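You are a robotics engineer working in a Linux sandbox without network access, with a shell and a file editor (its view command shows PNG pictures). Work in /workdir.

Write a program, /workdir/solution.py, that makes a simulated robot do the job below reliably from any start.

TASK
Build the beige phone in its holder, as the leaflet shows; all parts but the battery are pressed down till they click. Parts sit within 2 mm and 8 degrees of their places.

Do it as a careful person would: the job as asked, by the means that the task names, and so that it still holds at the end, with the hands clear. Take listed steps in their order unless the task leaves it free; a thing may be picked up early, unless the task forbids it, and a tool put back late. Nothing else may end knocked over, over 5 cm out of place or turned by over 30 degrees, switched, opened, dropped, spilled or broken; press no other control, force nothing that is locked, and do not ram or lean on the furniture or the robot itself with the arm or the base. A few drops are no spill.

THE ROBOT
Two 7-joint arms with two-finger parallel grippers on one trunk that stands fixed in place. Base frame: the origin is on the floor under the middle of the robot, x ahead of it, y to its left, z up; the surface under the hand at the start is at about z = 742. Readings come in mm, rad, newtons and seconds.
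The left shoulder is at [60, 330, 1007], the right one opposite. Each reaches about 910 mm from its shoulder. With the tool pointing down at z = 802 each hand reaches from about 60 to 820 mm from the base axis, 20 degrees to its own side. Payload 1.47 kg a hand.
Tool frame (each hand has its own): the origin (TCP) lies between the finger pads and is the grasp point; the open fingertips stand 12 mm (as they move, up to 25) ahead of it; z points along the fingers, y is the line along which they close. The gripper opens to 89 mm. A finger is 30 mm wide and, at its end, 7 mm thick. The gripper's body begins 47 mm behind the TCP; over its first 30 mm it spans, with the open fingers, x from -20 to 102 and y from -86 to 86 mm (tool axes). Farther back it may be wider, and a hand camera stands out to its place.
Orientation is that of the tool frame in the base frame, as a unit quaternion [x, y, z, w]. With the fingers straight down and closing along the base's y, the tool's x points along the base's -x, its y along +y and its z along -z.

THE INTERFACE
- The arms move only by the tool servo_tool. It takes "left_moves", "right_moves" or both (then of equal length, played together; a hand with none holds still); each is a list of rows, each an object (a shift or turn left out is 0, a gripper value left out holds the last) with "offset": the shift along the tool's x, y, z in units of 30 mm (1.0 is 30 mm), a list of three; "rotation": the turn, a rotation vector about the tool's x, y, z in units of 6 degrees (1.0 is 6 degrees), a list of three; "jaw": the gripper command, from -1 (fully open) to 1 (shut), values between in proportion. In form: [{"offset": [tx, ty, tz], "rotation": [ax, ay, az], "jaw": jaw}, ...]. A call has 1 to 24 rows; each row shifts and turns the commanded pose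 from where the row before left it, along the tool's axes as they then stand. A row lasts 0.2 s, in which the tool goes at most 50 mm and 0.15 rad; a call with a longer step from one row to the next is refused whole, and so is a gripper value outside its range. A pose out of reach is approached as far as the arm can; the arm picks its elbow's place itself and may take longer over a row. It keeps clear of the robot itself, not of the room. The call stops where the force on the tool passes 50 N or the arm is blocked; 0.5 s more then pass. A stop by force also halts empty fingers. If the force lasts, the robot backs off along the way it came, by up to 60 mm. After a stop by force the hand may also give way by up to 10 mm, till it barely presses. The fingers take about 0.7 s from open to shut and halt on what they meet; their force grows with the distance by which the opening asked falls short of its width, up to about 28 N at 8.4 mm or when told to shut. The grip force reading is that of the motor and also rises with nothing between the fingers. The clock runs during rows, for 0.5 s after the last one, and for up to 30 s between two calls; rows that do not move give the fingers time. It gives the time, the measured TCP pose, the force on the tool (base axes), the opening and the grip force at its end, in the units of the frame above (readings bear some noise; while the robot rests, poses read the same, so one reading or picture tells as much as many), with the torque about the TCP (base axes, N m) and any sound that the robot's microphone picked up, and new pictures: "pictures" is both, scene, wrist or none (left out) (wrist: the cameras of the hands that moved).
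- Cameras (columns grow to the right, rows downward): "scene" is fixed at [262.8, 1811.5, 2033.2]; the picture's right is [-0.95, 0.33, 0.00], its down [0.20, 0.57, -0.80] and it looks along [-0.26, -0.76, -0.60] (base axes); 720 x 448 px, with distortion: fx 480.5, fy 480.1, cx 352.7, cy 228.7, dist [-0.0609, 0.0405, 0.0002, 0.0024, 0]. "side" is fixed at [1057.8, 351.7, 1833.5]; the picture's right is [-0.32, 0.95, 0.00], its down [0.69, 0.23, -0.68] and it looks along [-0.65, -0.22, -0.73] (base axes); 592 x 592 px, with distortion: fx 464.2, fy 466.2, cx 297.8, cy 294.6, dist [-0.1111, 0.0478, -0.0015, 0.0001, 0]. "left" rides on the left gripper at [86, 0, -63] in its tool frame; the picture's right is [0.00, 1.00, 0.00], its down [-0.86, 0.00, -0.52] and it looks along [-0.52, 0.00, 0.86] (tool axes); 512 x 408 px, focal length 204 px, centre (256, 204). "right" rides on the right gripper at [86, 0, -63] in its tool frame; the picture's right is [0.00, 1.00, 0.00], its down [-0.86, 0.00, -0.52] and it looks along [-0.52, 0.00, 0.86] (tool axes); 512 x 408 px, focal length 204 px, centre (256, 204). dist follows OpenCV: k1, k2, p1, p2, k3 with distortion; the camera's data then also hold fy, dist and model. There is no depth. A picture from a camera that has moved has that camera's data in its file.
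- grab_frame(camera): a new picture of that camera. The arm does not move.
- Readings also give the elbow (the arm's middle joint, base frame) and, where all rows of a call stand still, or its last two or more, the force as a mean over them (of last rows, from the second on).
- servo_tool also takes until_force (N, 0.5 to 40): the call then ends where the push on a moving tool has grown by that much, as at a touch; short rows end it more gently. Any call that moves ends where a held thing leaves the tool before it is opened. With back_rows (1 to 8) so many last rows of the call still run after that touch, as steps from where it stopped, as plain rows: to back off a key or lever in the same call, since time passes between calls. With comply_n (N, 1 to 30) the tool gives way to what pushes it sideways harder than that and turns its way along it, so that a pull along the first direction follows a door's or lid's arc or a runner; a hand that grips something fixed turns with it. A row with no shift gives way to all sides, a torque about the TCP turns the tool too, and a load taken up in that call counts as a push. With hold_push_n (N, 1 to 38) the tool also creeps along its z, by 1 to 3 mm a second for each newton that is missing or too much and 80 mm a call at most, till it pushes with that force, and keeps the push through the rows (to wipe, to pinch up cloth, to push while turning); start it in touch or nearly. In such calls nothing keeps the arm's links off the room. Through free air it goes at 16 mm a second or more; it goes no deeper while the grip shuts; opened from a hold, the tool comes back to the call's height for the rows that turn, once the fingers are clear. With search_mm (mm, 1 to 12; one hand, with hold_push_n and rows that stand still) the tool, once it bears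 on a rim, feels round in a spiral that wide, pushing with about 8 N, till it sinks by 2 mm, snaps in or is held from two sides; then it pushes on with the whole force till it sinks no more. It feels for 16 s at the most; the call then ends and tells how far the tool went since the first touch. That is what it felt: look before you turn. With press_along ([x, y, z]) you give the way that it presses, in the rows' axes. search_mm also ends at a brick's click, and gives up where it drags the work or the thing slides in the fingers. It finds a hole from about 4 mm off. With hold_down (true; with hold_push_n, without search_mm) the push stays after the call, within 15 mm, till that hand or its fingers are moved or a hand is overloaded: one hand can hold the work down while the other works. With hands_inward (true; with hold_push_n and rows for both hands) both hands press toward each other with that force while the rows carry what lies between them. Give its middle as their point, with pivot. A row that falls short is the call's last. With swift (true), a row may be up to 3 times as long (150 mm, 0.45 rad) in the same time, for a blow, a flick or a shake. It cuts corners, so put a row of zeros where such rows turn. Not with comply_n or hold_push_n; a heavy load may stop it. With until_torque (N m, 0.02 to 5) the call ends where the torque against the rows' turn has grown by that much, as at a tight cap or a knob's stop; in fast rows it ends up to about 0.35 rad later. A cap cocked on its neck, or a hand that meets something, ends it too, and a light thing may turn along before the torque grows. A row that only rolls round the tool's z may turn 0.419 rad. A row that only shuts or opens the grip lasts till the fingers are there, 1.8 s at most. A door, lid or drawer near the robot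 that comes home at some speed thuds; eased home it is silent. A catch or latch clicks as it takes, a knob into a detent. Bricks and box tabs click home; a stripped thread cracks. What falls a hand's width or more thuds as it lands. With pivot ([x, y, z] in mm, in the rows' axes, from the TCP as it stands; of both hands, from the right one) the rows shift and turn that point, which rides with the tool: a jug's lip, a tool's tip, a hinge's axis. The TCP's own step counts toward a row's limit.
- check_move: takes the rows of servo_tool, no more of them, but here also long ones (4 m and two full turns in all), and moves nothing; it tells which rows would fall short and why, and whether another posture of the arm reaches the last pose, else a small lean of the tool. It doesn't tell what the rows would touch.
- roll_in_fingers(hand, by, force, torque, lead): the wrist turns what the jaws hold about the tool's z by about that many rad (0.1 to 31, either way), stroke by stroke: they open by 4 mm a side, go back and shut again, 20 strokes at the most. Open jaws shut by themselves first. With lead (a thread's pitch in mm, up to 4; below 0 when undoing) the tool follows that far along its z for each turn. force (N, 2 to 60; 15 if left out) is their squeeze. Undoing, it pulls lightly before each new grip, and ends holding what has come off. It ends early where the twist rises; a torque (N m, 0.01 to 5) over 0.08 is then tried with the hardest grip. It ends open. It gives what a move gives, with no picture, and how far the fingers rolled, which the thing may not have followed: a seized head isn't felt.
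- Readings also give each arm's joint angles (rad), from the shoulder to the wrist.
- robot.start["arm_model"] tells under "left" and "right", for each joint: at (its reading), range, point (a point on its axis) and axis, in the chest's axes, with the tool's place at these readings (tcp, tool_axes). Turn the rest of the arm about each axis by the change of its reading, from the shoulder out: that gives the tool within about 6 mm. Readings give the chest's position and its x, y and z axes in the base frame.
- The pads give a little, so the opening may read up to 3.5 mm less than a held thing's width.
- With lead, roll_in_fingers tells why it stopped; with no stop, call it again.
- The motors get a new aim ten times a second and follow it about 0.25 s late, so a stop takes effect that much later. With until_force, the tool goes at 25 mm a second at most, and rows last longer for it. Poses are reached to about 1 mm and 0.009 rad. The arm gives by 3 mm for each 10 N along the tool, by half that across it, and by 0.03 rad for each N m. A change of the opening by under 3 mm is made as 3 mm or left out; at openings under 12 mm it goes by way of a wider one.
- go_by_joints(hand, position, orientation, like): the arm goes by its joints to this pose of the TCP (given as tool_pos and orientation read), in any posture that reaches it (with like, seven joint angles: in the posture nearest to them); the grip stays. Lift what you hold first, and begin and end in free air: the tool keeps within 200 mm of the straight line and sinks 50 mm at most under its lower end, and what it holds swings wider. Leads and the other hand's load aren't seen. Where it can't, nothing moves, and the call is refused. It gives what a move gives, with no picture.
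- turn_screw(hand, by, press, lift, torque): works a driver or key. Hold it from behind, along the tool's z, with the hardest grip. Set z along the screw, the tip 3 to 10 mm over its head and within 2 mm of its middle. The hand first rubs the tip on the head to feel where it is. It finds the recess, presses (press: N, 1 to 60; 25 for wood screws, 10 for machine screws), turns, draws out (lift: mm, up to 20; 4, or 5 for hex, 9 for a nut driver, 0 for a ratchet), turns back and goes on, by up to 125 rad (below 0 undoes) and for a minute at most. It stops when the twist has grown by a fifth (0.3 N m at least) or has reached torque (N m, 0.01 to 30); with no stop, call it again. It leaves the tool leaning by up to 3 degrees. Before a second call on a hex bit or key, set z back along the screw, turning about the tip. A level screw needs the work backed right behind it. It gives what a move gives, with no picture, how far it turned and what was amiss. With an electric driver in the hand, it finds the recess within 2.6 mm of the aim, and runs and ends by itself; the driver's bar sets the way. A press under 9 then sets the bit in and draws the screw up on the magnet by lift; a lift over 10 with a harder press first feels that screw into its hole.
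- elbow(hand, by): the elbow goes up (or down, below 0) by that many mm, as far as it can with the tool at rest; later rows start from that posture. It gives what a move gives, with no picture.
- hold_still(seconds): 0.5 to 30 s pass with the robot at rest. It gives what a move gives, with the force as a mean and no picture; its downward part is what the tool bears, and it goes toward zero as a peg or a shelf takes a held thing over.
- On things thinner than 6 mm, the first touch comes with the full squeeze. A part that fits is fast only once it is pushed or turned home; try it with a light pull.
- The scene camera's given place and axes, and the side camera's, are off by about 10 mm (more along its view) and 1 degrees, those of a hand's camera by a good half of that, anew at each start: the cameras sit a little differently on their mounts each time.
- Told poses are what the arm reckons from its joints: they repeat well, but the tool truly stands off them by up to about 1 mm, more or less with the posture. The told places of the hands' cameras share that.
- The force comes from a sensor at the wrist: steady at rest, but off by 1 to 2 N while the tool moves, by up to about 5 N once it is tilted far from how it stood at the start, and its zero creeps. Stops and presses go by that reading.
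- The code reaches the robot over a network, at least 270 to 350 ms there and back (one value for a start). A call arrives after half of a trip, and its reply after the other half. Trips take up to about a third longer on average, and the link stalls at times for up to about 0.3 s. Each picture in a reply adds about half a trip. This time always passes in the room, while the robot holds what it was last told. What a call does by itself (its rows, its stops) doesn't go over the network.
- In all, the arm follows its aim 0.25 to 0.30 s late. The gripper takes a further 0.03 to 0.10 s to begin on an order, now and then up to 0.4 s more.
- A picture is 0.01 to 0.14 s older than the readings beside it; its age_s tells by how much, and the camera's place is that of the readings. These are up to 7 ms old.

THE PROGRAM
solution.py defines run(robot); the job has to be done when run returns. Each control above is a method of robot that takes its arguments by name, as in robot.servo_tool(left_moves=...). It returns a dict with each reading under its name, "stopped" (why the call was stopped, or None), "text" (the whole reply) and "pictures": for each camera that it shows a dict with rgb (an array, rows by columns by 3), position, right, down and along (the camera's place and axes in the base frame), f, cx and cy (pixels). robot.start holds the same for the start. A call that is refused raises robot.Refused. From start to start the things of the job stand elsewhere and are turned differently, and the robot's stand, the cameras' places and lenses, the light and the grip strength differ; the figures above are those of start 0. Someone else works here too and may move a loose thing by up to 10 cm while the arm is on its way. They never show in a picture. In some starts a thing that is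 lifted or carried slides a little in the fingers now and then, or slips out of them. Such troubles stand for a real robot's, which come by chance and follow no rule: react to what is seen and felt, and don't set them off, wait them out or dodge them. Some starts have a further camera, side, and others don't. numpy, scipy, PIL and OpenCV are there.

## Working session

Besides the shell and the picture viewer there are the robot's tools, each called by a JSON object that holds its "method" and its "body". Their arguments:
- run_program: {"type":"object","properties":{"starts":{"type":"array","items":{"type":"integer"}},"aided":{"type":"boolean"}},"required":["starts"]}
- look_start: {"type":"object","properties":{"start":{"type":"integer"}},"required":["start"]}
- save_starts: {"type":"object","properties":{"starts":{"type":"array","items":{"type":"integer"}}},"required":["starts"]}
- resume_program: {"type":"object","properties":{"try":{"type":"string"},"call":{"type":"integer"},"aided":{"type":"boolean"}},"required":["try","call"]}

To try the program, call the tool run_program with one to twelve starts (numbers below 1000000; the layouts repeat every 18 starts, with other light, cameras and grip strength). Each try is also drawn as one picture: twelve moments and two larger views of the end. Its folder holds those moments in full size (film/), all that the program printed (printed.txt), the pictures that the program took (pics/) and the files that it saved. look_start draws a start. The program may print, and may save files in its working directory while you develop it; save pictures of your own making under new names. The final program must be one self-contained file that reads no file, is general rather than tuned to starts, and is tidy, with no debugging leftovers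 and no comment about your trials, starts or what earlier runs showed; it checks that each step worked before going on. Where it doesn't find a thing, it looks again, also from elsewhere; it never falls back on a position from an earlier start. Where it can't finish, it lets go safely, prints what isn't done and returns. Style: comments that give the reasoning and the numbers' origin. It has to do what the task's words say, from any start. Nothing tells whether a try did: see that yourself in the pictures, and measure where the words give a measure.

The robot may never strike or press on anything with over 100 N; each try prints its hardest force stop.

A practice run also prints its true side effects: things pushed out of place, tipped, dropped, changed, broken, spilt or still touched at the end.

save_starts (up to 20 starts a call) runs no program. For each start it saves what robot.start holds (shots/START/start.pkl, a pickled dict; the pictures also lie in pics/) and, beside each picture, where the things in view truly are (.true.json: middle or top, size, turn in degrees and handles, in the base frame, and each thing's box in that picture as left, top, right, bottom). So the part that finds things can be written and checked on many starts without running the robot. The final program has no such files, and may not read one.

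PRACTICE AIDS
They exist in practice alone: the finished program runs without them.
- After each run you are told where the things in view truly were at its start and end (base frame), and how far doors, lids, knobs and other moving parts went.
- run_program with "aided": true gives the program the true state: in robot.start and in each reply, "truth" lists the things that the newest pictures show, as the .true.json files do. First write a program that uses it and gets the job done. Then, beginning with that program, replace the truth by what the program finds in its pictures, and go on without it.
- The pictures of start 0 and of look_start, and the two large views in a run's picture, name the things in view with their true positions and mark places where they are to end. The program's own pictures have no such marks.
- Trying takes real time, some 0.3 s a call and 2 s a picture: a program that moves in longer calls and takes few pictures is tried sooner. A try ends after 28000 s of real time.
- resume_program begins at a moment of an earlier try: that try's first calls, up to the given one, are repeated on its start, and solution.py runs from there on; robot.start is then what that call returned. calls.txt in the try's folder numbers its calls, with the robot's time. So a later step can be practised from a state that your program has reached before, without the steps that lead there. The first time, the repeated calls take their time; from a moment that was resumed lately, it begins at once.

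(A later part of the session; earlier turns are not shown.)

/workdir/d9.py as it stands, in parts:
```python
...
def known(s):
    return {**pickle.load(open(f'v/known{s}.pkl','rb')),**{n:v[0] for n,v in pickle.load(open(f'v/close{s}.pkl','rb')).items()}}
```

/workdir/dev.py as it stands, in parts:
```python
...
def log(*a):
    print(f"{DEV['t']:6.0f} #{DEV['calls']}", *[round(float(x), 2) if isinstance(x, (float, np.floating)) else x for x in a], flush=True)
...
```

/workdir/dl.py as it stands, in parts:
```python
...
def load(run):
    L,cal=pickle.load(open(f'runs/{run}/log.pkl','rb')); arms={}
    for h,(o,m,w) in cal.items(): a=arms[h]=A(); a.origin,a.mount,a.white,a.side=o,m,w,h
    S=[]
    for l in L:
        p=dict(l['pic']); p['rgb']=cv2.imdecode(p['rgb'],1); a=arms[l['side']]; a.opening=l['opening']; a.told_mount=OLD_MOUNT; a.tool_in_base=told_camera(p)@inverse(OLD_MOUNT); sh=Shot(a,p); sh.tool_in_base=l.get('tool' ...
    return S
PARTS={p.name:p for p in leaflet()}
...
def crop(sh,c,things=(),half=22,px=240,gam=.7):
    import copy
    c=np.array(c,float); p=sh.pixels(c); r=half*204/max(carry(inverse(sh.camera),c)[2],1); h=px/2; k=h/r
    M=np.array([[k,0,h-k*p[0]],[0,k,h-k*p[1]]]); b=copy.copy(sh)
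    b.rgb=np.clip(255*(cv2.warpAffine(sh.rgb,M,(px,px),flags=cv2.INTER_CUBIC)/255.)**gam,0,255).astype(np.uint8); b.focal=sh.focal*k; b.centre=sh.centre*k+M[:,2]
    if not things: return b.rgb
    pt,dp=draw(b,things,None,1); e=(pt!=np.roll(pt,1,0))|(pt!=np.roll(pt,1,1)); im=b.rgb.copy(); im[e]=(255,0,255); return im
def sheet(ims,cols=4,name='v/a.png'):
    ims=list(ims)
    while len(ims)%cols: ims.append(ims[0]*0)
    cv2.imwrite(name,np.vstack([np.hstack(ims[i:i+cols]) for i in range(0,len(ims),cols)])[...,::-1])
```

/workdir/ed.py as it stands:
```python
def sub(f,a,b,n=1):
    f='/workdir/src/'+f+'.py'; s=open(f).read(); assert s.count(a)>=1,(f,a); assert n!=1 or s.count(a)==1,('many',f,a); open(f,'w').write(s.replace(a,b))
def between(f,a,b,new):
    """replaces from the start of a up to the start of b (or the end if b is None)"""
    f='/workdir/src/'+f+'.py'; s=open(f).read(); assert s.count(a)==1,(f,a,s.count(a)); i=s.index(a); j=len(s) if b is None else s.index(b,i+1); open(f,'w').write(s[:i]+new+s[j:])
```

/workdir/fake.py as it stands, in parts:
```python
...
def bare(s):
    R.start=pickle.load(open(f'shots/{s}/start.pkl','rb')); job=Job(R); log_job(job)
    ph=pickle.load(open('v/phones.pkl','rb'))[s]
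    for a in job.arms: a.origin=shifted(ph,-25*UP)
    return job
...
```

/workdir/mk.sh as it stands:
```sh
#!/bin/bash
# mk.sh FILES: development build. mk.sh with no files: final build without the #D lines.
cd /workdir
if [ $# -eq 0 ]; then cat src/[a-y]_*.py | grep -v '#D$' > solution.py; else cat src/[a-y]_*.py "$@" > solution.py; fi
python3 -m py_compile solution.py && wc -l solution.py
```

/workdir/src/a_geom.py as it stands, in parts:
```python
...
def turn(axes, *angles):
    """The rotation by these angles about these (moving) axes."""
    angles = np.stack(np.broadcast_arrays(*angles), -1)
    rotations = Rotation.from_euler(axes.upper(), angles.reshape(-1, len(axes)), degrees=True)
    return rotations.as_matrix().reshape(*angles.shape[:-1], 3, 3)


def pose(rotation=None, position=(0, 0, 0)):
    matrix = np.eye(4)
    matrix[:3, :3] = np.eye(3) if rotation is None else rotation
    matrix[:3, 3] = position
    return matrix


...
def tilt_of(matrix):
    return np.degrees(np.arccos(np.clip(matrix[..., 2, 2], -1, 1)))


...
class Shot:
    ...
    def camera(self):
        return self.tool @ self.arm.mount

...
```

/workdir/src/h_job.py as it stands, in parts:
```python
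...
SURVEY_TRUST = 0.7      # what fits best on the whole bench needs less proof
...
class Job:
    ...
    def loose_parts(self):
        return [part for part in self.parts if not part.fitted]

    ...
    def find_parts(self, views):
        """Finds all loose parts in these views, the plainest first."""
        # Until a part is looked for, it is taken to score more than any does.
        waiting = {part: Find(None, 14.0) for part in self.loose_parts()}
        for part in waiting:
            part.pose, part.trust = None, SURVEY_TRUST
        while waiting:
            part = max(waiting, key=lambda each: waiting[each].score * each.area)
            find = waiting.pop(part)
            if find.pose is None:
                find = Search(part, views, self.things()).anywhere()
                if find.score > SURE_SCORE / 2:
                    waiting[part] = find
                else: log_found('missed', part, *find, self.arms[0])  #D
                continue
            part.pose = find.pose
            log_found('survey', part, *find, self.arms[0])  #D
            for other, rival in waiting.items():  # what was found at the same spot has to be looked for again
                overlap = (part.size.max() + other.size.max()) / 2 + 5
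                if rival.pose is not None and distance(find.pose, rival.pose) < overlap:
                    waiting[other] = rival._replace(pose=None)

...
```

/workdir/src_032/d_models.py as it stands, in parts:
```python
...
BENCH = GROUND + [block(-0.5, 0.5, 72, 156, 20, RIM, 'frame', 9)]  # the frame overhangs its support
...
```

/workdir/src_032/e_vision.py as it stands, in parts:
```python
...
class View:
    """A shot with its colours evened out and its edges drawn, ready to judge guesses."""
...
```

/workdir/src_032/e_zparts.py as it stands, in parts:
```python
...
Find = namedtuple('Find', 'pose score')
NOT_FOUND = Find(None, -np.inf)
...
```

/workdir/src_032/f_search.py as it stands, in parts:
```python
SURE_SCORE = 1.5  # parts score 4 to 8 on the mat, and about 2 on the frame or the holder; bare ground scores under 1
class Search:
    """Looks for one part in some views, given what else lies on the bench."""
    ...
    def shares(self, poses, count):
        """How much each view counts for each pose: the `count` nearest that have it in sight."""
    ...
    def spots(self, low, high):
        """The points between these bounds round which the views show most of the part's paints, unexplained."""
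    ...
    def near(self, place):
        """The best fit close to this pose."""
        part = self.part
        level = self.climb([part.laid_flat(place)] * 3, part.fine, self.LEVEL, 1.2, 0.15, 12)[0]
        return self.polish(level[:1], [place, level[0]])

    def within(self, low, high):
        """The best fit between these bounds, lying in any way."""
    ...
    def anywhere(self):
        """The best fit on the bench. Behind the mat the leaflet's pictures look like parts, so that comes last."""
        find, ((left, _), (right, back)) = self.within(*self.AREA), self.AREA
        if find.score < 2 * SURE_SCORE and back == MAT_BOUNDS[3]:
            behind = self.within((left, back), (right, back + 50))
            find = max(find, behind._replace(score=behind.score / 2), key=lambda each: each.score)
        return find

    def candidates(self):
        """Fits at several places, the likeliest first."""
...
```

```bash
cd /workdir && cat dl.py; grep -n "vibration motor" runs/032_start123/out.txt | cut -c1-170 | head -30; grep -n "vibration motor" runs/029_start15/out.txt | cut -c1-170 | head; python3 - <<'EOF'
import cv2, numpy as np
ims=[cv2.imread(f'/workdir/runs/034_start141/pics/{n}_left.png') for n in ('112','648','453','479','548','552')]
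cv2.imwrite('/workdir/v/a.png', np.vstack([np.hstack(ims[:3]),np.hstack(ims[3:])]))
EOF
```

```text
"""Loads the dev log of a run: shots with the job's state."""
from fake import *
class A: pass
OLD_MOUNT=pose(np.array([[0, 1, 0], [-0.8558, 0, -0.5173], [-0.5173, 0, 0.8558]]).T, (86, 0, -63))
def load(run):
    L,cal=pickle.load(open(f'runs/{run}/log.pkl','rb')); arms={}
    for h,(o,m,w) in cal.items(): a=arms[h]=A(); a.origin,a.mount,a.white,a.side=o,m,w,h
    S=[]
    for l in L:
        p=dict(l['pic']); p['rgb']=cv2.imdecode(p['rgb'],1); a=arms[l['side']]; a.opening=l['opening']; a.told_mount=OLD_MOUNT; a.tool_in_base=told_camera(p)@inverse(OLD_MOUNT); sh=Shot(a,p); sh.tool_in_base=l.get('tool',sh.tool_in_base); sh.__dict__.update({k:l.get(k) for k in('tag','truth','t','call','poses','fitted','guess','joints')}); S.append(sh)
    return S
PARTS={p.name:p for p in leaflet()}
def true_pose(sh,n):
    t=sh.truth[n]; P=inverse(sh.arm.origin)@pose(turn('z',t['yaw']),t['centre']); P[2,3]-=PARTS[n].size[2]/2; return P
def crop(sh,c,things=(),half=22,px=240,gam=.7):
    import copy
    c=np.array(c,float); p=sh.pixels(c); r=half*204/max(carry(inverse(sh.camera),c)[2],1); h=px/2; k=h/r
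    M=np.array([[k,0,h-k*p[0]],[0,k,h-k*p[1]]]); b=copy.copy(sh)
    b.rgb=np.clip(255*(cv2.warpAffine(sh.rgb,M,(px,px),flags=cv2.INTER_CUBIC)/255.)**gam,0,255).astype(np.uint8); b.focal=sh.focal*k; b.centre=sh.centre*k+M[:,2]
    if not things: return b.rgb
    pt,dp=draw(b,things,None,1); e=(pt!=np.roll(pt,1,0))|(pt!=np.roll(pt,1,1)); im=b.rgb.copy(); im[e]=(255,0,255); return im
def sheet(ims,cols=4,name='v/a.png'):
    ims=list(ims)
    while len(ims)%cols: ims.append(ims[0]*0)
    cv2.imwrite(name,np.vstack([np.hstack(ims[i:i+cols]) for i in range(0,len(ims),cols)])[...,::-1])
30:   184 #85 survey vibration motor [-158.4   -4.2    4.8] -30 t180 score 1.7  
240:  1077 #519 STATE vibration motor
241:  1088 #524 close vibration motor [-161.5   -6.3    4.2] -29 t180 score 1.0  exp 1.0 other 1.3 mark [0.3, 0.11]
251:  1136 #542 STATE vibration motor
252:  1147 #547 close vibration motor [-151.7  -13.6    3.9] -127 t90 score -3.0  exp -3.0 other -inf mark 
253:  1175 #561 sought Search vibration motor [-29.9  68.5  35.8] 138 t123 score 1.5  
254:  1184 #565 close vibration motor [-40.5  70.   29.1] -39 t90 score 0.1  exp 0.1 other 0.1 mark 
255:  1184 #565 sought Search vibration motor [-20.7 -60.4  32.6] 11 t90 score 1.0  
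256:  1193 #570 close vibration motor [-22.6 -85.1  12.8] 130 t180 score 0.2  exp -0.8 other 0.2 mark [0.3, 0.02]
257:  1193 #570 sought Search vibration motor [-22.  -82.8   8.1] -16 t0 score 0.6  
258:  1203 #574 close vibration motor [-39.6 -77.6  12.8] -150 t180 score 1.1  exp 0.2 other 1.1 mark [0.3, 0.05]
267:  1292 #624 survey vibration motor [ 189.4 -204.6    0.1] -19 t26 score 2.5  
268:  1292 #624 sought ChangeSearch vibration motor [-21.   92.5   7.7] 12 t0 score 0.4  
272:  1322 #631 close vibration motor [-24.8  90.   12.2] -47 t180 score 0.1  exp 0.3 other 0.2 mark [0.14, 0.3]
273:  1322 #631 sought Search vibration motor [ 189.4 -204.7    0. ] -142 t26 score 2.5  
274:  1341 #635 close vibration motor [ 189.7 -204.9    0.2] -164 t21 score 2.4  exp 2.4 other 2.4 mark [0.92, 0.3]
276:  1341 #635 MOVE vibration motor left cost 4.14 w 9 pick [78.  0.  1.] put [140. -21.  -0.] tw -19 37 tip [ 5.9 10.2  4.9] goal [ 190.  -185.     0.5] 0
277:  1353 #639   grip vibration motor miss [-0.  -0.1  0.4] width 8.8 / 9
279:  1362 #644   down vibration motor 
280:  1365 #646 STATE vibration motor
281:  1377 #652 close vibration motor [ 189.7 -184.5    0.3] -57 t0 score 4.8  exp 4.8 other 4.8 mark [0.55, 0.3]
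282:  1377 #652 MOVE vibration motor left cost 0.85 w 9 pick [33.  0. -0.] put [180.   0.  -0.] tw -62 64 tip [ 0.  10.5  0. ] goal [-27.9 -59.5  25.1] 0
283:  1390 #660   grip vibration motor miss [-0.9  0.1  0. ] width 9.2 / 9
285:  1402 #665   down vibration motor 
286:  1404 #667 STATE vibration motor
287:  1414 #672 close vibration motor [-27.6 -59.3  25.2] 100 t0 score 1.4  exp 1.4 other 1.5 mark [1.15, 0.3]
288:  1414 #672   press vibration motor left cost 0.83 [90.  0. -0.] [ 0.   2.5 24.5] 
297:  1441 #687   FITTED vibration motor 
```

View /workdir/v/a.png

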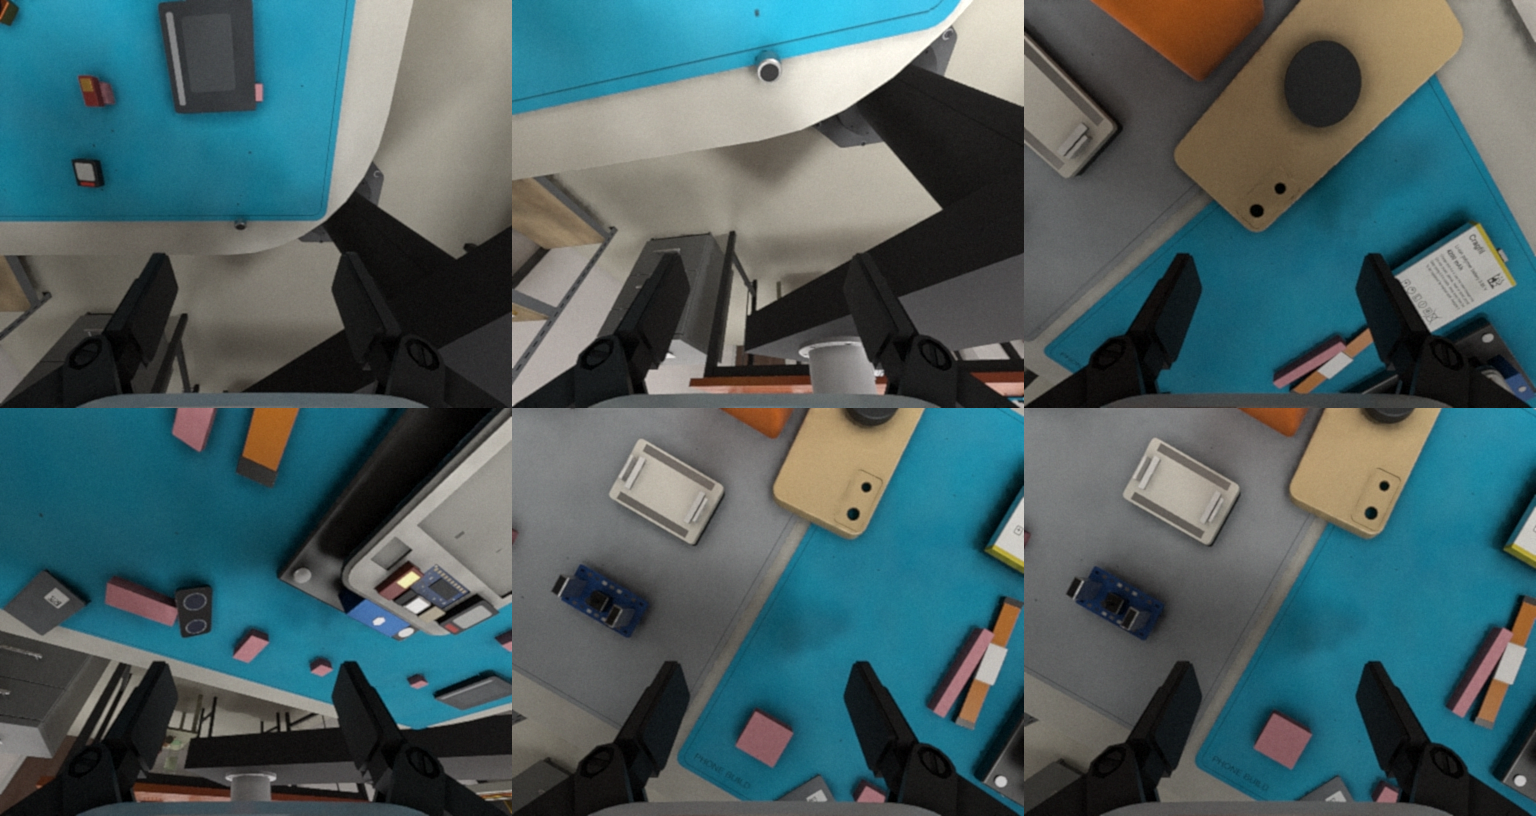

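```bash
cd /workdir && export OMP_NUM_THREADS=1 OPENBLAS_NUM_THREADS=1 && head -30 fake.py && cat > t82.py <<'EOF'
from dl import *
import time
S=load('032_start123')
sv=[s for s in S if s.tag=='survey' and s.t<200]
views=[View(s) for s in sv]
after=[s for s in S if s.t>200][0]
part=PARTS['vibration motor']
things=[(PARTS[n].prisms,P) for n,P in after.poses.items() if P is not None and n!=part.name]
se=Search(part,views,things)
true=pose(None,(189.5,-204.8,0))
f=se.near(true); print('true',f.pose[:3,3],tilt_of(f.pose),f.score)
f=se.within(np.array([175,-220]),np.array([205,-190])); print('within',f.pose[:3,3],tilt_of(f.pose),f.score)
sp=se.spots(*se.AREA); d=np.linalg.norm(sp[:,:2]-true[:2,3],axis=1); print(len(sp),'ranks near truth',np.flatnonzero(d<6))
places=[]
for i,s in enumerate(sp[:,:2]):
    if all(np.linalg.norm(s-p)>25 for p in places): places.append(s); print(i,s,end='; ')
print()
for k in range(4):
    t=time.time(); f=se.anywhere(); print('any',f.pose[:3,3],round(tilt_of(f.pose)),f.score,time.time()-t)
for f in se.candidates(): print('cand',f.pose[:3,3],round(tilt_of(f.pose)),f.score)
print(after.poses['back shell'][:3,3], tilt_of(after.poses['back shell']))
g=se.anywhere().pose
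ims=[]
for c in (g[:3,3],true[:3,3]):
    sh=se.shares(pose(None,c)[None],3)[:,0]
    for i in np.argsort(-sh)[:3]: ims+= [crop(sv[i],c), crop(sv[i],c,things+[(BENCH,np.eye(4)),(part.prisms,g)])]
sheet(ims,6)
EOF
python3 t82.py
```

```text
"""Offline check of the planner: parts at the poses found in run 009, no pictures."""
import pickle,sys,time,glob
exec(compile(open('/workdir/solution.py').read(),'solution.py','exec'))
cv2.setNumThreads(1)
class R:
    class Refused(Exception): pass
def bare(s):
    R.start=pickle.load(open(f'shots/{s}/start.pkl','rb')); job=Job(R); log_job(job)
    ph=pickle.load(open('v/phones.pkl','rb'))[s]
    for a in job.arms: a.origin=shifted(ph,-25*UP)
    return job
def setup(s):
    job=bare(s)
    cl={**{n:(P,) for n,P in pickle.load(open(f'v/known{s}.pkl','rb')).items()},**pickle.load(open(f'v/close{s}.pkl','rb'))}
    for p in job.parts: p.pose=cl[p.name][0]
    if s==4: p=job.parts[2]; p.pose=pose(turn('z',-46),(-48.5,-147.2,0))
    if s==7: job.parts[2].pose=pose(turn('z',12),(38.9,39.5,8))
    return job
def drop(job,p,P):
    """crude rest pose: lowest centre over small tilts"""
    H=Heights(job.things(p),BARE_BENCH); c=carry(P,p.middle); pts=p.fine.hull
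    def seat(Rs):
        Q=poses_of(Rs,c-Rs@p.middle); return shifted(Q,-H.gaps(Q,pts)[:,None]*UP)
    best=seat(np.array([P[:3,:3],p.laid_flat(P)[:3,:3]])); best=best[(best[:,:3,:3]@p.middle+best[:,:3,3])[:,2].argmin()]
    for st in np.geomspace(.12,.01,14):
        Q=np.r_[best[None],seat(Rotation.from_rotvec(RANDOM.normal(size=(24,3))*st*(1,1,0)).as_matrix()@best[:3,:3])]
        h=(Q[:,:3,:3]@p.middle+Q[:,:3,3])[:,2]; h[0]-=.01; best=Q[h.argmin()]
    return best
def play(job,quiet=False):
    out=[]
true [ 189.59638509 -205.00804142   -0.34497733] 25.007487055987703 2.537813852790034
within [ 189.57114663 -204.98406475   -0.31497861] 25.162337003422266 2.542214473928474
300 ranks near truth [  0   1   4   8  15  18 101 156]
0 [ 190. -209.]; 2 [-88. 115.]; 3 [-92.  65.]; 5 [212.  43.]; 9 [-120.  115.]; 11 [ 20. -53.]; 16 [-222.  141.]; 21 [-22. -85.]; 24 [ 10. -17.]; 25 [-210.  -15.]; 27 [-156.   -3.]; 28 [-20.  43.]; 31 [-26. -55.]; 46 [-202.   89.]; 67 [-228.    3.]; 72 [-124.   65.]; 76 [ 74. 149.]; 81 [-22.  89.]; 83 [-100.   91.]; 87 [-190.  143.]; 97 [ 246. -201.]; 105 [-82.  -1.]; 115 [-260.  147.]; 121 [-84. -65.]; 152 [22. 69.]; 162 [-42.   3.]; 173 [ 166. -115.]; 181 [-158.   29.]; 182 [ 46. -77.]; 184 [112. -53.]; 227 [-160.   71.]; 235 [-232.  111.]; 236 [ 82. -85.]; 256 [122.  73.]; 259 [-260.    9.]; 265 [-120. -149.]; 268 [ 204. -125.]; 276 [-76. -37.]; 280 [-4. 67.]; 282 [  22. -149.]; 284 [-228.   29.]; 297 [-162.  131.]; 
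any [ 189.5338329  -204.96887736   -0.28002795] 25 2.5383104679958883 0.9535255432128906
any [ 1.89557227e+02 -2.04917217e+02 -1.92123087e-01] 25 2.5297609909551455 0.9748542308807373
any [ 189.57532255 -204.96241567   -0.27079818] 25 2.540598277251227 0.9571952819824219
any [ 189.51004352 -204.92677008   -0.25926968] 25 2.529388232673453 0.9599473476409912
cand [ 1.89422224e+02 -2.04770146e+02  2.05027004e-02] 25 2.604562500693014
cand [ 1.89495014e+02 -2.04854164e+02 -1.43773402e-01] 25 2.534000838760491
cand [-215.52056206  149.8827661    10.88794784] 180 3.372811045364745
cand [-39.81596717 -72.16175493  12.03703096] 90 0.3021784982702014
[-194.94682682   78.43457405   -0.30000002] 2.091309789151873e-06
```

View /workdir/v/a.png

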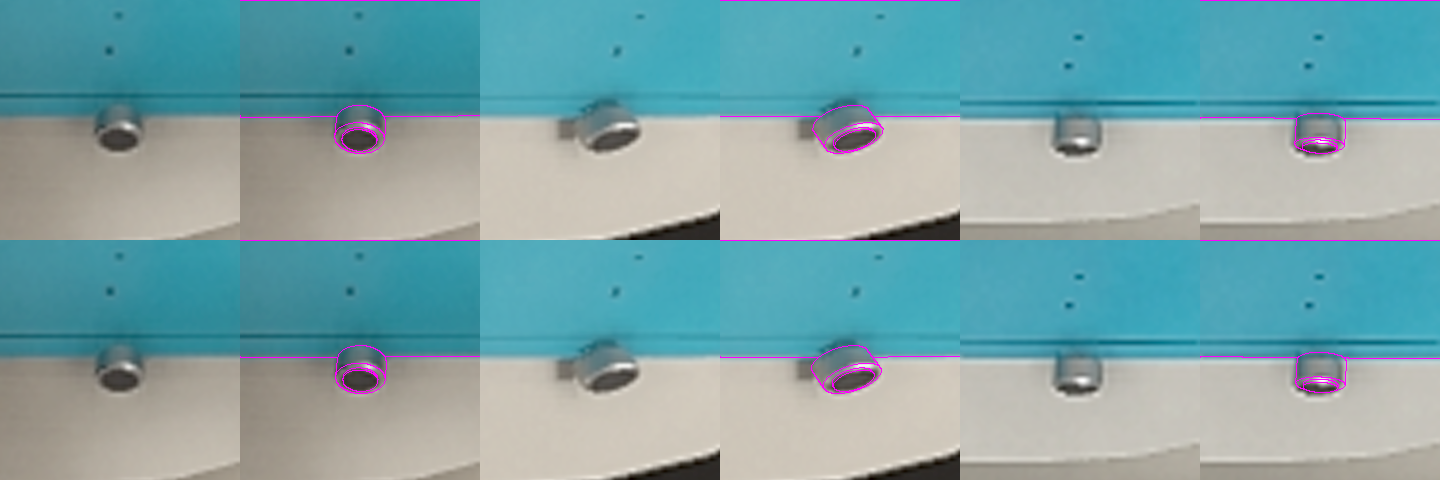

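```bash
cd /workdir && export OMP_NUM_THREADS=1 OPENBLAS_NUM_THREADS=1 && ./mk.sh dev.py && sed -n 14,32p runs/032_start123/out.txt | cut -c1-120 && cat > t83.py <<'EOF'
from dl import *
import time
S=load('032_start123')
sv=[s for s in S if s.tag=='survey' and s.t<200]
views=[View(s) for s in sv]
job=bare(15)
orig=Search.within
def within(self,lo,hi):
    f=orig(self,lo,hi)
    if self.part.name=='vibration motor': print('   motor within',lo,None if f.pose is None else f.pose[:3,3],round(float(f.score),1),'unknown',[p.name for p in job.parts if p.pose is None])
    return f
Search.within=within
log_found=lambda *a: None
import fake; fake.log_found=log_found
for k in range(3):
    job.find_parts(views); p=job.parts[8]; print(k,p.pose[:3,3])
EOF
python3 t83.py
```

```text
2224 solution.py
   131 #54 park right 2.6 [ 46. -55. -45. 139. -35.  87.  28.]
   134 #55 unwind left [ 30.   6.  -6. 125.   1.  49.  -0.]
   184 #85 survey back shell [-194.9   78.4   -0.3] 3 t0 score 5.1  
   184 #85 survey battery [-105.6   85.3    6.7] 0 t0 score 6.0  
   184 #85 survey upper cover [ 177.7 -109.8    0.8] 92 t3 score 6.7  
   184 #85 survey main board [204.5  34.5   0.1] 6 t0 score 6.0  
   184 #85 survey lower cover [-149.4 -183.9   -1.9] 62 t10 score 6.5  
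   184 #85 survey flex cable [-85.6 -18.9  -0.2] -170 t0 score 4.7  
   184 #85 survey camera window [ -74.  -142.1    3.8] 21 t25 score 5.3  
   184 #85 survey port board [ 69.3 138.   -0.3] 20 t0 score 5.5  
   184 #85 survey speaker box [  94.6 -168.9    0.3] -5 t0 score 7.1  
   184 #85 survey main camera [81.1 28.9  0.2] 2 t0 score 6.3  
   184 #85 survey earpiece [146.8 -43.7   0. ] -3 t0 score 7.3  
   184 #85 survey wide camera [ 75.4 -86.6   0.2] 43 t0 score 6.0  
   184 #85 survey headphone socket [ 114.8 -124.4    7.3] 1 t0 score 5.1  
   184 #85 survey front camera [125.8  49.3   0. ] 7 t0 score 6.3  
   184 #85 survey vibration motor [-158.4   -4.2    4.8] -30 t180 score 1.7  
   184 #85 === FLIP port board
   218 #89 close port board [ 69.  138.    0.3] 20 t0 score 5.8  exp 5.8 other 5.8 mark 
   motor within (-288, -235) [149.  -43.9   4.8] 4.7 unknown ['front camera', 'earpiece', 'wide camera', 'headphone socket', 'vibration motor']
   motor within (-288, -235) [-158.4   -4.2    4.8] 1.7 unknown ['vibration motor']
   motor within (-288, 150) [-175.5  151.1   11.7] 3.4 unknown ['vibration motor']
0 [-158.4   -4.2    4.8]
   motor within (-288, -235) [149.  -43.9   4.8] 4.7 unknown ['front camera', 'earpiece', 'wide camera', 'headphone socket', 'vibration motor']
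   motor within (-288, -235) [ 189.6 -205.    -0.3] 2.5 unknown ['vibration motor']
   motor within (-288, 150) [-174.2  151.3   10.4] 3.4 unknown ['vibration motor']
1 [ 189.6 -205.    -0.3]
   motor within (-288, -235) [149.  -43.9   4.8] 4.8 unknown ['front camera', 'earpiece', 'wide camera', 'headphone socket', 'vibration motor']
   motor within (-288, -235) [ 189.6 -205.1   -0.4] 2.5 unknown ['vibration motor']
   motor within (-288, 150) [-173.8  151.    10.5] 3.4 unknown ['vibration motor']
2 [ 189.6 -205.1   -0.4]
```

```bash
cd /workdir && export OMP_NUM_THREADS=1 OPENBLAS_NUM_THREADS=1 && cat > t84.py <<'EOF'
"""Replays the first survey of logged runs; compares with where each part was first gripped."""
from dl import *
import re, fake, time
fake.log_found=lambda *a: None
for run in sys.argv[2:]:
    S=load(run); first=next(i for i,s in enumerate(S) if s.tag=='survey'); sv=[]
    for s in S[first:]:
        if s.tag!='survey': break
        sv.append(s)
    views=[View(s) for s in sv]; job=bare(int(run.split('start')[1])%18)
    last,truth={}, {}
    for l in open(f'runs/{run}/out.txt'):
        m=re.search(r'#\d+ close ([a-z ]+) \[([^\]]+)\]',l)
        if m: last[m[1]]=np.array(m[2].split(),float)
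        m=re.search(r'#\d+   grip ([a-z ]+) miss.*width ([\d.]+) / ([\d.]+)',l)
        if m and abs(float(m[2])-float(m[3]))<3: truth.setdefault(m[1],last[m[1]])
    for k in range(int(sys.argv[1])):
        t=time.time(); job.find_parts(views)
        bad=[(p.name,None if p.pose is None else p.pose[:3,3].round().tolist(),truth[p.name].round().tolist()) for p in job.parts if p.name in truth and (p.pose is None or np.linalg.norm((p.pose[:3,3]-truth[p.name])[:2])>12)]
        print(run,f'{time.time()-t:.0f}s',bad,flush=True)
EOF
RUNS=$(cd runs; ls -d 027_* 030_start1* 032_*); echo $RUNS > v/runs.txt; timeout 570 python3 t84.py 1 $RUNS > v/before.txt 2>&1; cat v/before.txt | cut -c1-220
```

```text
027_start109 19s [('main board', [211.0, 14.0, 5.0], [225.0, -2.0, 4.0]), ('flex cable', None, [-260.0, 64.0, 0.0])]
027_start110 17s [('camera window', [-45.0, -146.0, 4.0], [-96.0, -193.0, -0.0])]
027_start111 17s [('flex cable', [-115.0, -171.0, 1.0], [-128.0, -173.0, -1.0])]
027_start113 19s []
027_start114 22s [('vibration motor', None, [-117.0, -150.0, 8.0])]
027_start115 23s []
027_start116 19s []
027_start120 16s []
030_start108 19s []
030_start112 19s []
030_start117 19s []
030_start118 20s []
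030_start119 18s []
030_start121 20s []
030_start122 18s []
032_start108 19s [('camera window', None, [-22.0, -155.0, 7.0])]
032_start122 17s []
032_start123 20s []
032_start124 16s []
032_start125 21s [('lower cover', [-227.0, -110.0, -2.0], [-226.0, -89.0, -2.0])]
032_start127 20s [('main board', [211.0, 13.0, 5.0], [226.0, -4.0, 0.0])]
032_start128 19s []
032_start138 16s [('wide camera', [80.0, -95.0, 0.0], [139.0, -102.0, 0.0])]
```

```bash
cd /workdir && export OMP_NUM_THREADS=1 OPENBLAS_NUM_THREADS=1 && python3 - <<'EOF'
from ed import *
sub('h_job', "find = Search(part, views, self.things()).anywhere()", "find = next(Search(part, views, self.things()).candidates(), NOT_FOUND)")
EOF
./mk.sh dev.py && timeout 570 python3 t84.py 2 027_start109 027_start114 032_start108 032_start123 027_start115 030_start112 032_start138 > v/after.txt 2>&1; cut -c1-220 v/after.txt; grep -n "flex cable" runs/027_start109/out.txt | head -5 | cut -c1-150; grep -n "vibration motor" runs/027_start114/out.txt | head -8 | cut -c1-150;  grep -n "camera window" runs/032_start108/out.txt | head -8 | cut -c1-150
```

```text
2224 solution.py
027_start109 22s [('main board', [211.0, 14.0, 5.0], [225.0, -2.0, 4.0]), ('flex cable', None, [-260.0, 64.0, 0.0])]
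027_start109 22s [('main board', [211.0, 14.0, 5.0], [225.0, -2.0, 4.0]), ('flex cable', None, [-260.0, 64.0, 0.0])]
027_start114 43s []
027_start114 43s []
032_start108 23s []
032_start108 22s []
032_start123 24s [('back shell', [-195.0, 78.0, -0.0], [-194.0, 66.0, -0.0])]
032_start123 23s [('back shell', [-195.0, 78.0, -0.0], [-194.0, 66.0, -0.0])]
027_start115 36s [('front camera', None, [38.0, 40.0, 8.0])]
027_start115 34s [('front camera', None, [38.0, 40.0, 8.0])]
030_start112 16s []
030_start112 17s []
032_start138 15s [('wide camera', [80.0, -95.0, 0.0], [139.0, -102.0, 0.0])]
032_start138 16s [('wide camera', [80.0, -95.0, 0.0], [139.0, -102.0, 0.0])]
17:   190 #88 missed flex cable [-240.6 -202.2   24.3] -114 t89 score 0.2  
211:   984 #462 STATE flex cable
217:  1081 #515 survey flex cable [-260.    64.5   -0.3] 171 t0 score 3.4  
219:  1081 #515 sought flex cable [-260.    64.5   -0.3] 171 t0 score 3.4  
222:  1108 #522 close flex cable [-260.    64.4    0.3] 171 t0 score 3.7  exp 3.7 other 3.7 mark 
31:   183 #86 missed vibration motor [173.9 193.8  -2.2] -69 t0 score 0.4  
210:   909 #444 STATE vibration motor
219:   992 #493 missed vibration motor [-28.9  94.8  12.2] 130 t180 score 0.7  
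220:   992 #493 sought vibration motor [-117.4 -149.3    8.3] 21 t0 score 1.7  
223:  1033 #500 close vibration motor [-117.  -149.5    8.2] 13 t0 score 1.0  exp 1.0 other 1.0 mark [0.76, 0.3]
224:  1033 #500 MOVE vibration motor left cost 0.85 w 9 pick [103.   0.  -0.] put [180.   0.  -0.] tw -17 72 tip [ 0.  10.5  0. ] goal [-27.9 -59.5  2
227:  1054 #508   grip vibration motor miss [ 0.4 -0.2 -0.1] width 8.9 / 9
229:  1063 #512   down vibration motor 
24:   177 #86 missed camera window [-37.5 -52.    8.8] 0 t0 score 0.2  
350:  1537 #757 === FLIP camera window
353:  1603 #795 missed camera window [40.6  5.2  9.7] -1 t0 score 0.1  
354:  1603 #795 sought ChangeSearch camera window [-48.3  31.9  17.6] -171 t75 score 0.3  
357:  1627 #802 close camera window [-39.1  34.3  18.2] 16 t90 score 0.0  exp 0.0 other 0.0 mark 
358:  1627 #802 sought Search camera window [ -22.5 -155.3    6. ] 0 t41 score 1.8  
359:  1643 #807 close camera window [ -22.1 -155.3    6.6] 0 t44 score 4.8  exp 4.8 other 4.9 mark 
360:  1643 #807 MOVE camera window left cost 1.19 w 38 pick [-180.  -10.    1.] put [20. 66. -0.] tw 69 -112 tip [-2.   0.  -6.5] goal [  11.3 -154.5 
```

```bash
cd /workdir && export OMP_NUM_THREADS=1 OPENBLAS_NUM_THREADS=1 && python3 - <<'EOF'
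from ed import *
sub('h_job', """                find = next(Search(part, views, self.things()).candidates(), NOT_FOUND)
                if find.score > SURE_SCORE / 2:
                    waiting[part] = find
                else: log_found('missed', part, *find, self.arms[0])  #D
                continue
""", """                for find in Search(part, views, self.things()).candidates():
                    if find.score > SURE_SCORE / 2:
                        waiting[part] = find
                        break
                else: log('missed', part.name)  #D
                continue
""")
EOF
./mk.sh dev.py; grep -h "flex cable" runs/032_start127/out.txt | head -3 | cut -c1-150; cat > t85.py <<'EOF'
from dl import *
S=load('027_start109')
sv=[s for s in S if s.tag=='survey' and s.t<200]
views=[View(s) for s in sv]
after=[s for s in S if s.t>200][0]
part=PARTS['flex cable']
things=[(PARTS[n].prisms,P) for n,P in after.poses.items() if P is not None and n!=part.name]
se=Search(part,views,things)
true=pose(turn('z',171),(-260,64.4,0))
f=se.near(true); print('true',f.pose[:3,3],tilt_of(f.pose),f.score)
sp=se.spots(*se.AREA); d=np.linalg.norm(sp[:,:2]-true[:2,3],axis=1); print(len(sp),'ranks near truth',np.flatnonzero(d<6), d.min())
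for f in se.candidates(): print('cand',f.pose[:3,3],round(tilt_of(f.pose)),f.score)
sh=se.shares(true[None],3)[:,0]; print(sh.round(2))
order=np.argsort([np.linalg.norm(s.camera[:2,3]-true[:2,3]) for s in sv])[:4]
sheet([crop(sv[i],true[:3,3],half=90,px=400) for i in order],4)
EOF
python3 t85.py; timeout 300 python3 t84.py 2 027_start115
```

```text
2225 solution.py
   178 #80 survey flex cable [-260.2   64.4   -0.3] 171 t0 score 2.5  
   989 #471 STATE flex cable
  1000 #475 close flex cable [-260.4   64.5    0.1] 171 t0 score 3.6  exp 3.6 other 3.6 mark 
true [-260.2   64.4   -0.3] 0.0 3.348952548479317
300 ranks near truth [115 118 120 123 126 129 132 135 144 151 162 163 170 178 203 228 239 274 290] 0.5999999999999943
cand [-260.2   64.3   -0.3] 0 3.3490290689918223
cand [-260.1   64.4   -0.3] 0 3.3638413131457816
cand [-260.2   64.3   -0.3] 0 3.3490290689918223
cand [-260.2   64.4   -0.2] 0 3.3489636342024154
cand [-260.2   64.3   -0.3] 0 3.34785611664212
[0.  0.  0.  0.  0.  0.  0.  0.  0.2 0.4 0.3 0.  0.  0.  0.  0.  0.  0.  0.  0. ]
     0 #0 missed front camera
027_start115 39s [('front camera', None, [38.0, 40.0, 8.0])]
     0 #0 missed front camera
027_start115 35s [('front camera', None, [38.0, 40.0, 8.0])]
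```

View /workdir/v/a.png

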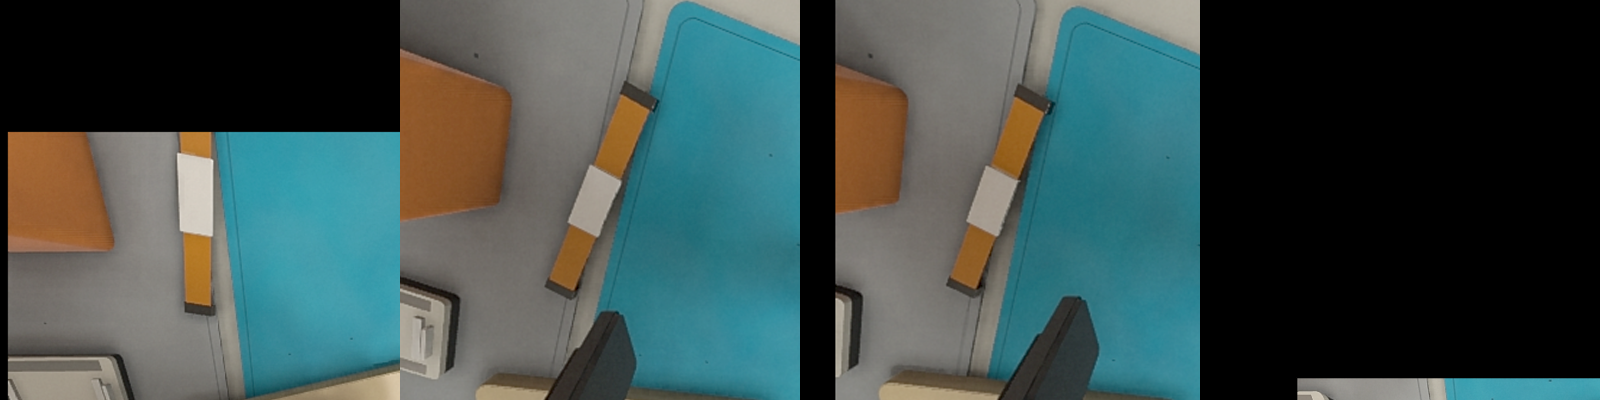

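```bash
cd /workdir && export OMP_NUM_THREADS=1 OPENBLAS_NUM_THREADS=1 && grep -h "front camera" runs/027_start115/out.txt | head -8 | cut -c1-150; cat > t86.py <<'EOF'
from dl import *
S=load('027_start115')
sv=[s for s in S if s.tag=='survey' and s.t<200]
views=[View(s) for s in sv]
after=[s for s in S if s.t>200][0]
part=PARTS['front camera']
things=[(PARTS[n].prisms,P) for n,P in after.poses.items() if P is not None and n!=part.name]
se=Search(part,views,things)
true=pose(turn('z',12),(38.5,39.5,8))
f=se.near(true); print('true',f.pose[:3,3],tilt_of(f.pose),f.score)
sp=se.spots(*se.AREA); d=np.linalg.norm(sp[:,:2]-true[:2,3],axis=1); print(len(sp),'ranks near truth',np.flatnonzero(d<6), d.min())
for k in range(4): f=se.anywhere(); print('any',f.pose[:3,3],round(tilt_of(f.pose)),f.score)
for f in se.candidates(): print('cand',f.pose[:3,3],round(tilt_of(f.pose)),f.score)
EOF
python3 t86.py
```

```text
   184 #86 survey front camera [38.6 39.7  7.7] 12 t0 score 1.0  
   503 #239 STATE front camera
   520 #245 close front camera [38.2 40.   8.3] 11 t0 score 1.6  exp 1.6 other 1.6 mark [0.94, 0.08]
   520 #245 MOVE front camera left cost 7.47 w 8 pick [11.  0. -0.] put [90.  0. -0.] tw -95 -20 tip [16.5 -0.  -0.2] goal [-5.5 69.5 25.4] 0
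   532 #251   grip front camera miss [ 0.   0.4 -0.4] width 8.1 / 8
   544 #258   down front camera 
   546 #260 STATE front camera
   558 #266 close front camera [-5.3 69.1 25.3] 93 t0 score 4.1  exp 4.1 other 4.6 mark [0.41, 0.08]
true [38.6 39.8  7.7] 1.2074182697257333e-06 0.9630164350727471
300 ranks near truth [127 190 206] 2.9154759474226504
any [-23.9  82.9   7.7] 0 0.6329426273363733
any [38.6 40.   7.8] 0 0.9611946945491662
any [-270.9   72.4    5.9] 180 0.7436389388047342
any [-23.9  82.8   7.7] 0 0.6344699227904752
cand [-22.6  84.4   8. ] 0 0.6193690554885902
cand [-35.9 -63.7  13.3] 180 0.5121373526865373
```

```bash
cd /workdir && export OMP_NUM_THREADS=1 OPENBLAS_NUM_THREADS=1 && python3 - <<'EOF'
from ed import *
sub('h_job', '''        """Finds all loose parts in these views, the plainest first."""
        # Until a part is looked for, it is taken to score more than any does.
        waiting = {part: Find(None, 14.0) for part in self.loose_parts()}
        for part in waiting:
            part.pose, part.trust = None, SURVEY_TRUST
        while waiting:
''', '''        """Finds all loose parts in these views. A faint one may stand out only once the others are known."""
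        for part in self.loose_parts():
            part.pose, part.trust = None, SURVEY_TRUST
        for _ in range(2):
            self.find_missing(views)

    def find_missing(self, views):
        """Finds the parts whose places are not known, the plainest first."""
        # Until a part is looked for, it is taken to score more than any does.
        waiting = {part: Find(None, 14.0) for part in self.parts if part.pose is None}
        while waiting:
''')
EOF
./mk.sh dev.py; (timeout 570 python3 t84.py 1 $(cat v/runs.txt) > v/after.txt 2>&1; cut -c1-220 v/after.txt)
```

```text
2230 solution.py
     0 #0 missed flex cable
027_start109 24s [('main board', [211.0, 14.0, 5.0], [225.0, -2.0, 4.0])]
027_start110 18s [('camera window', [-45.0, -146.0, 4.0], [-96.0, -193.0, -0.0])]
027_start111 18s [('flex cable', [-115.0, -171.0, 2.0], [-128.0, -173.0, -1.0])]
027_start113 19s []
027_start114 44s []
     0 #0 missed front camera
     0 #0 missed front camera
027_start115 47s [('front camera', None, [38.0, 40.0, 8.0])]
027_start116 22s []
027_start120 19s []
030_start108 25s []
030_start112 22s []
030_start117 23s []
030_start118 35s []
030_start119 20s []
030_start121 21s []
030_start122 20s []
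032_start108 31s []
032_start122 24s []
```

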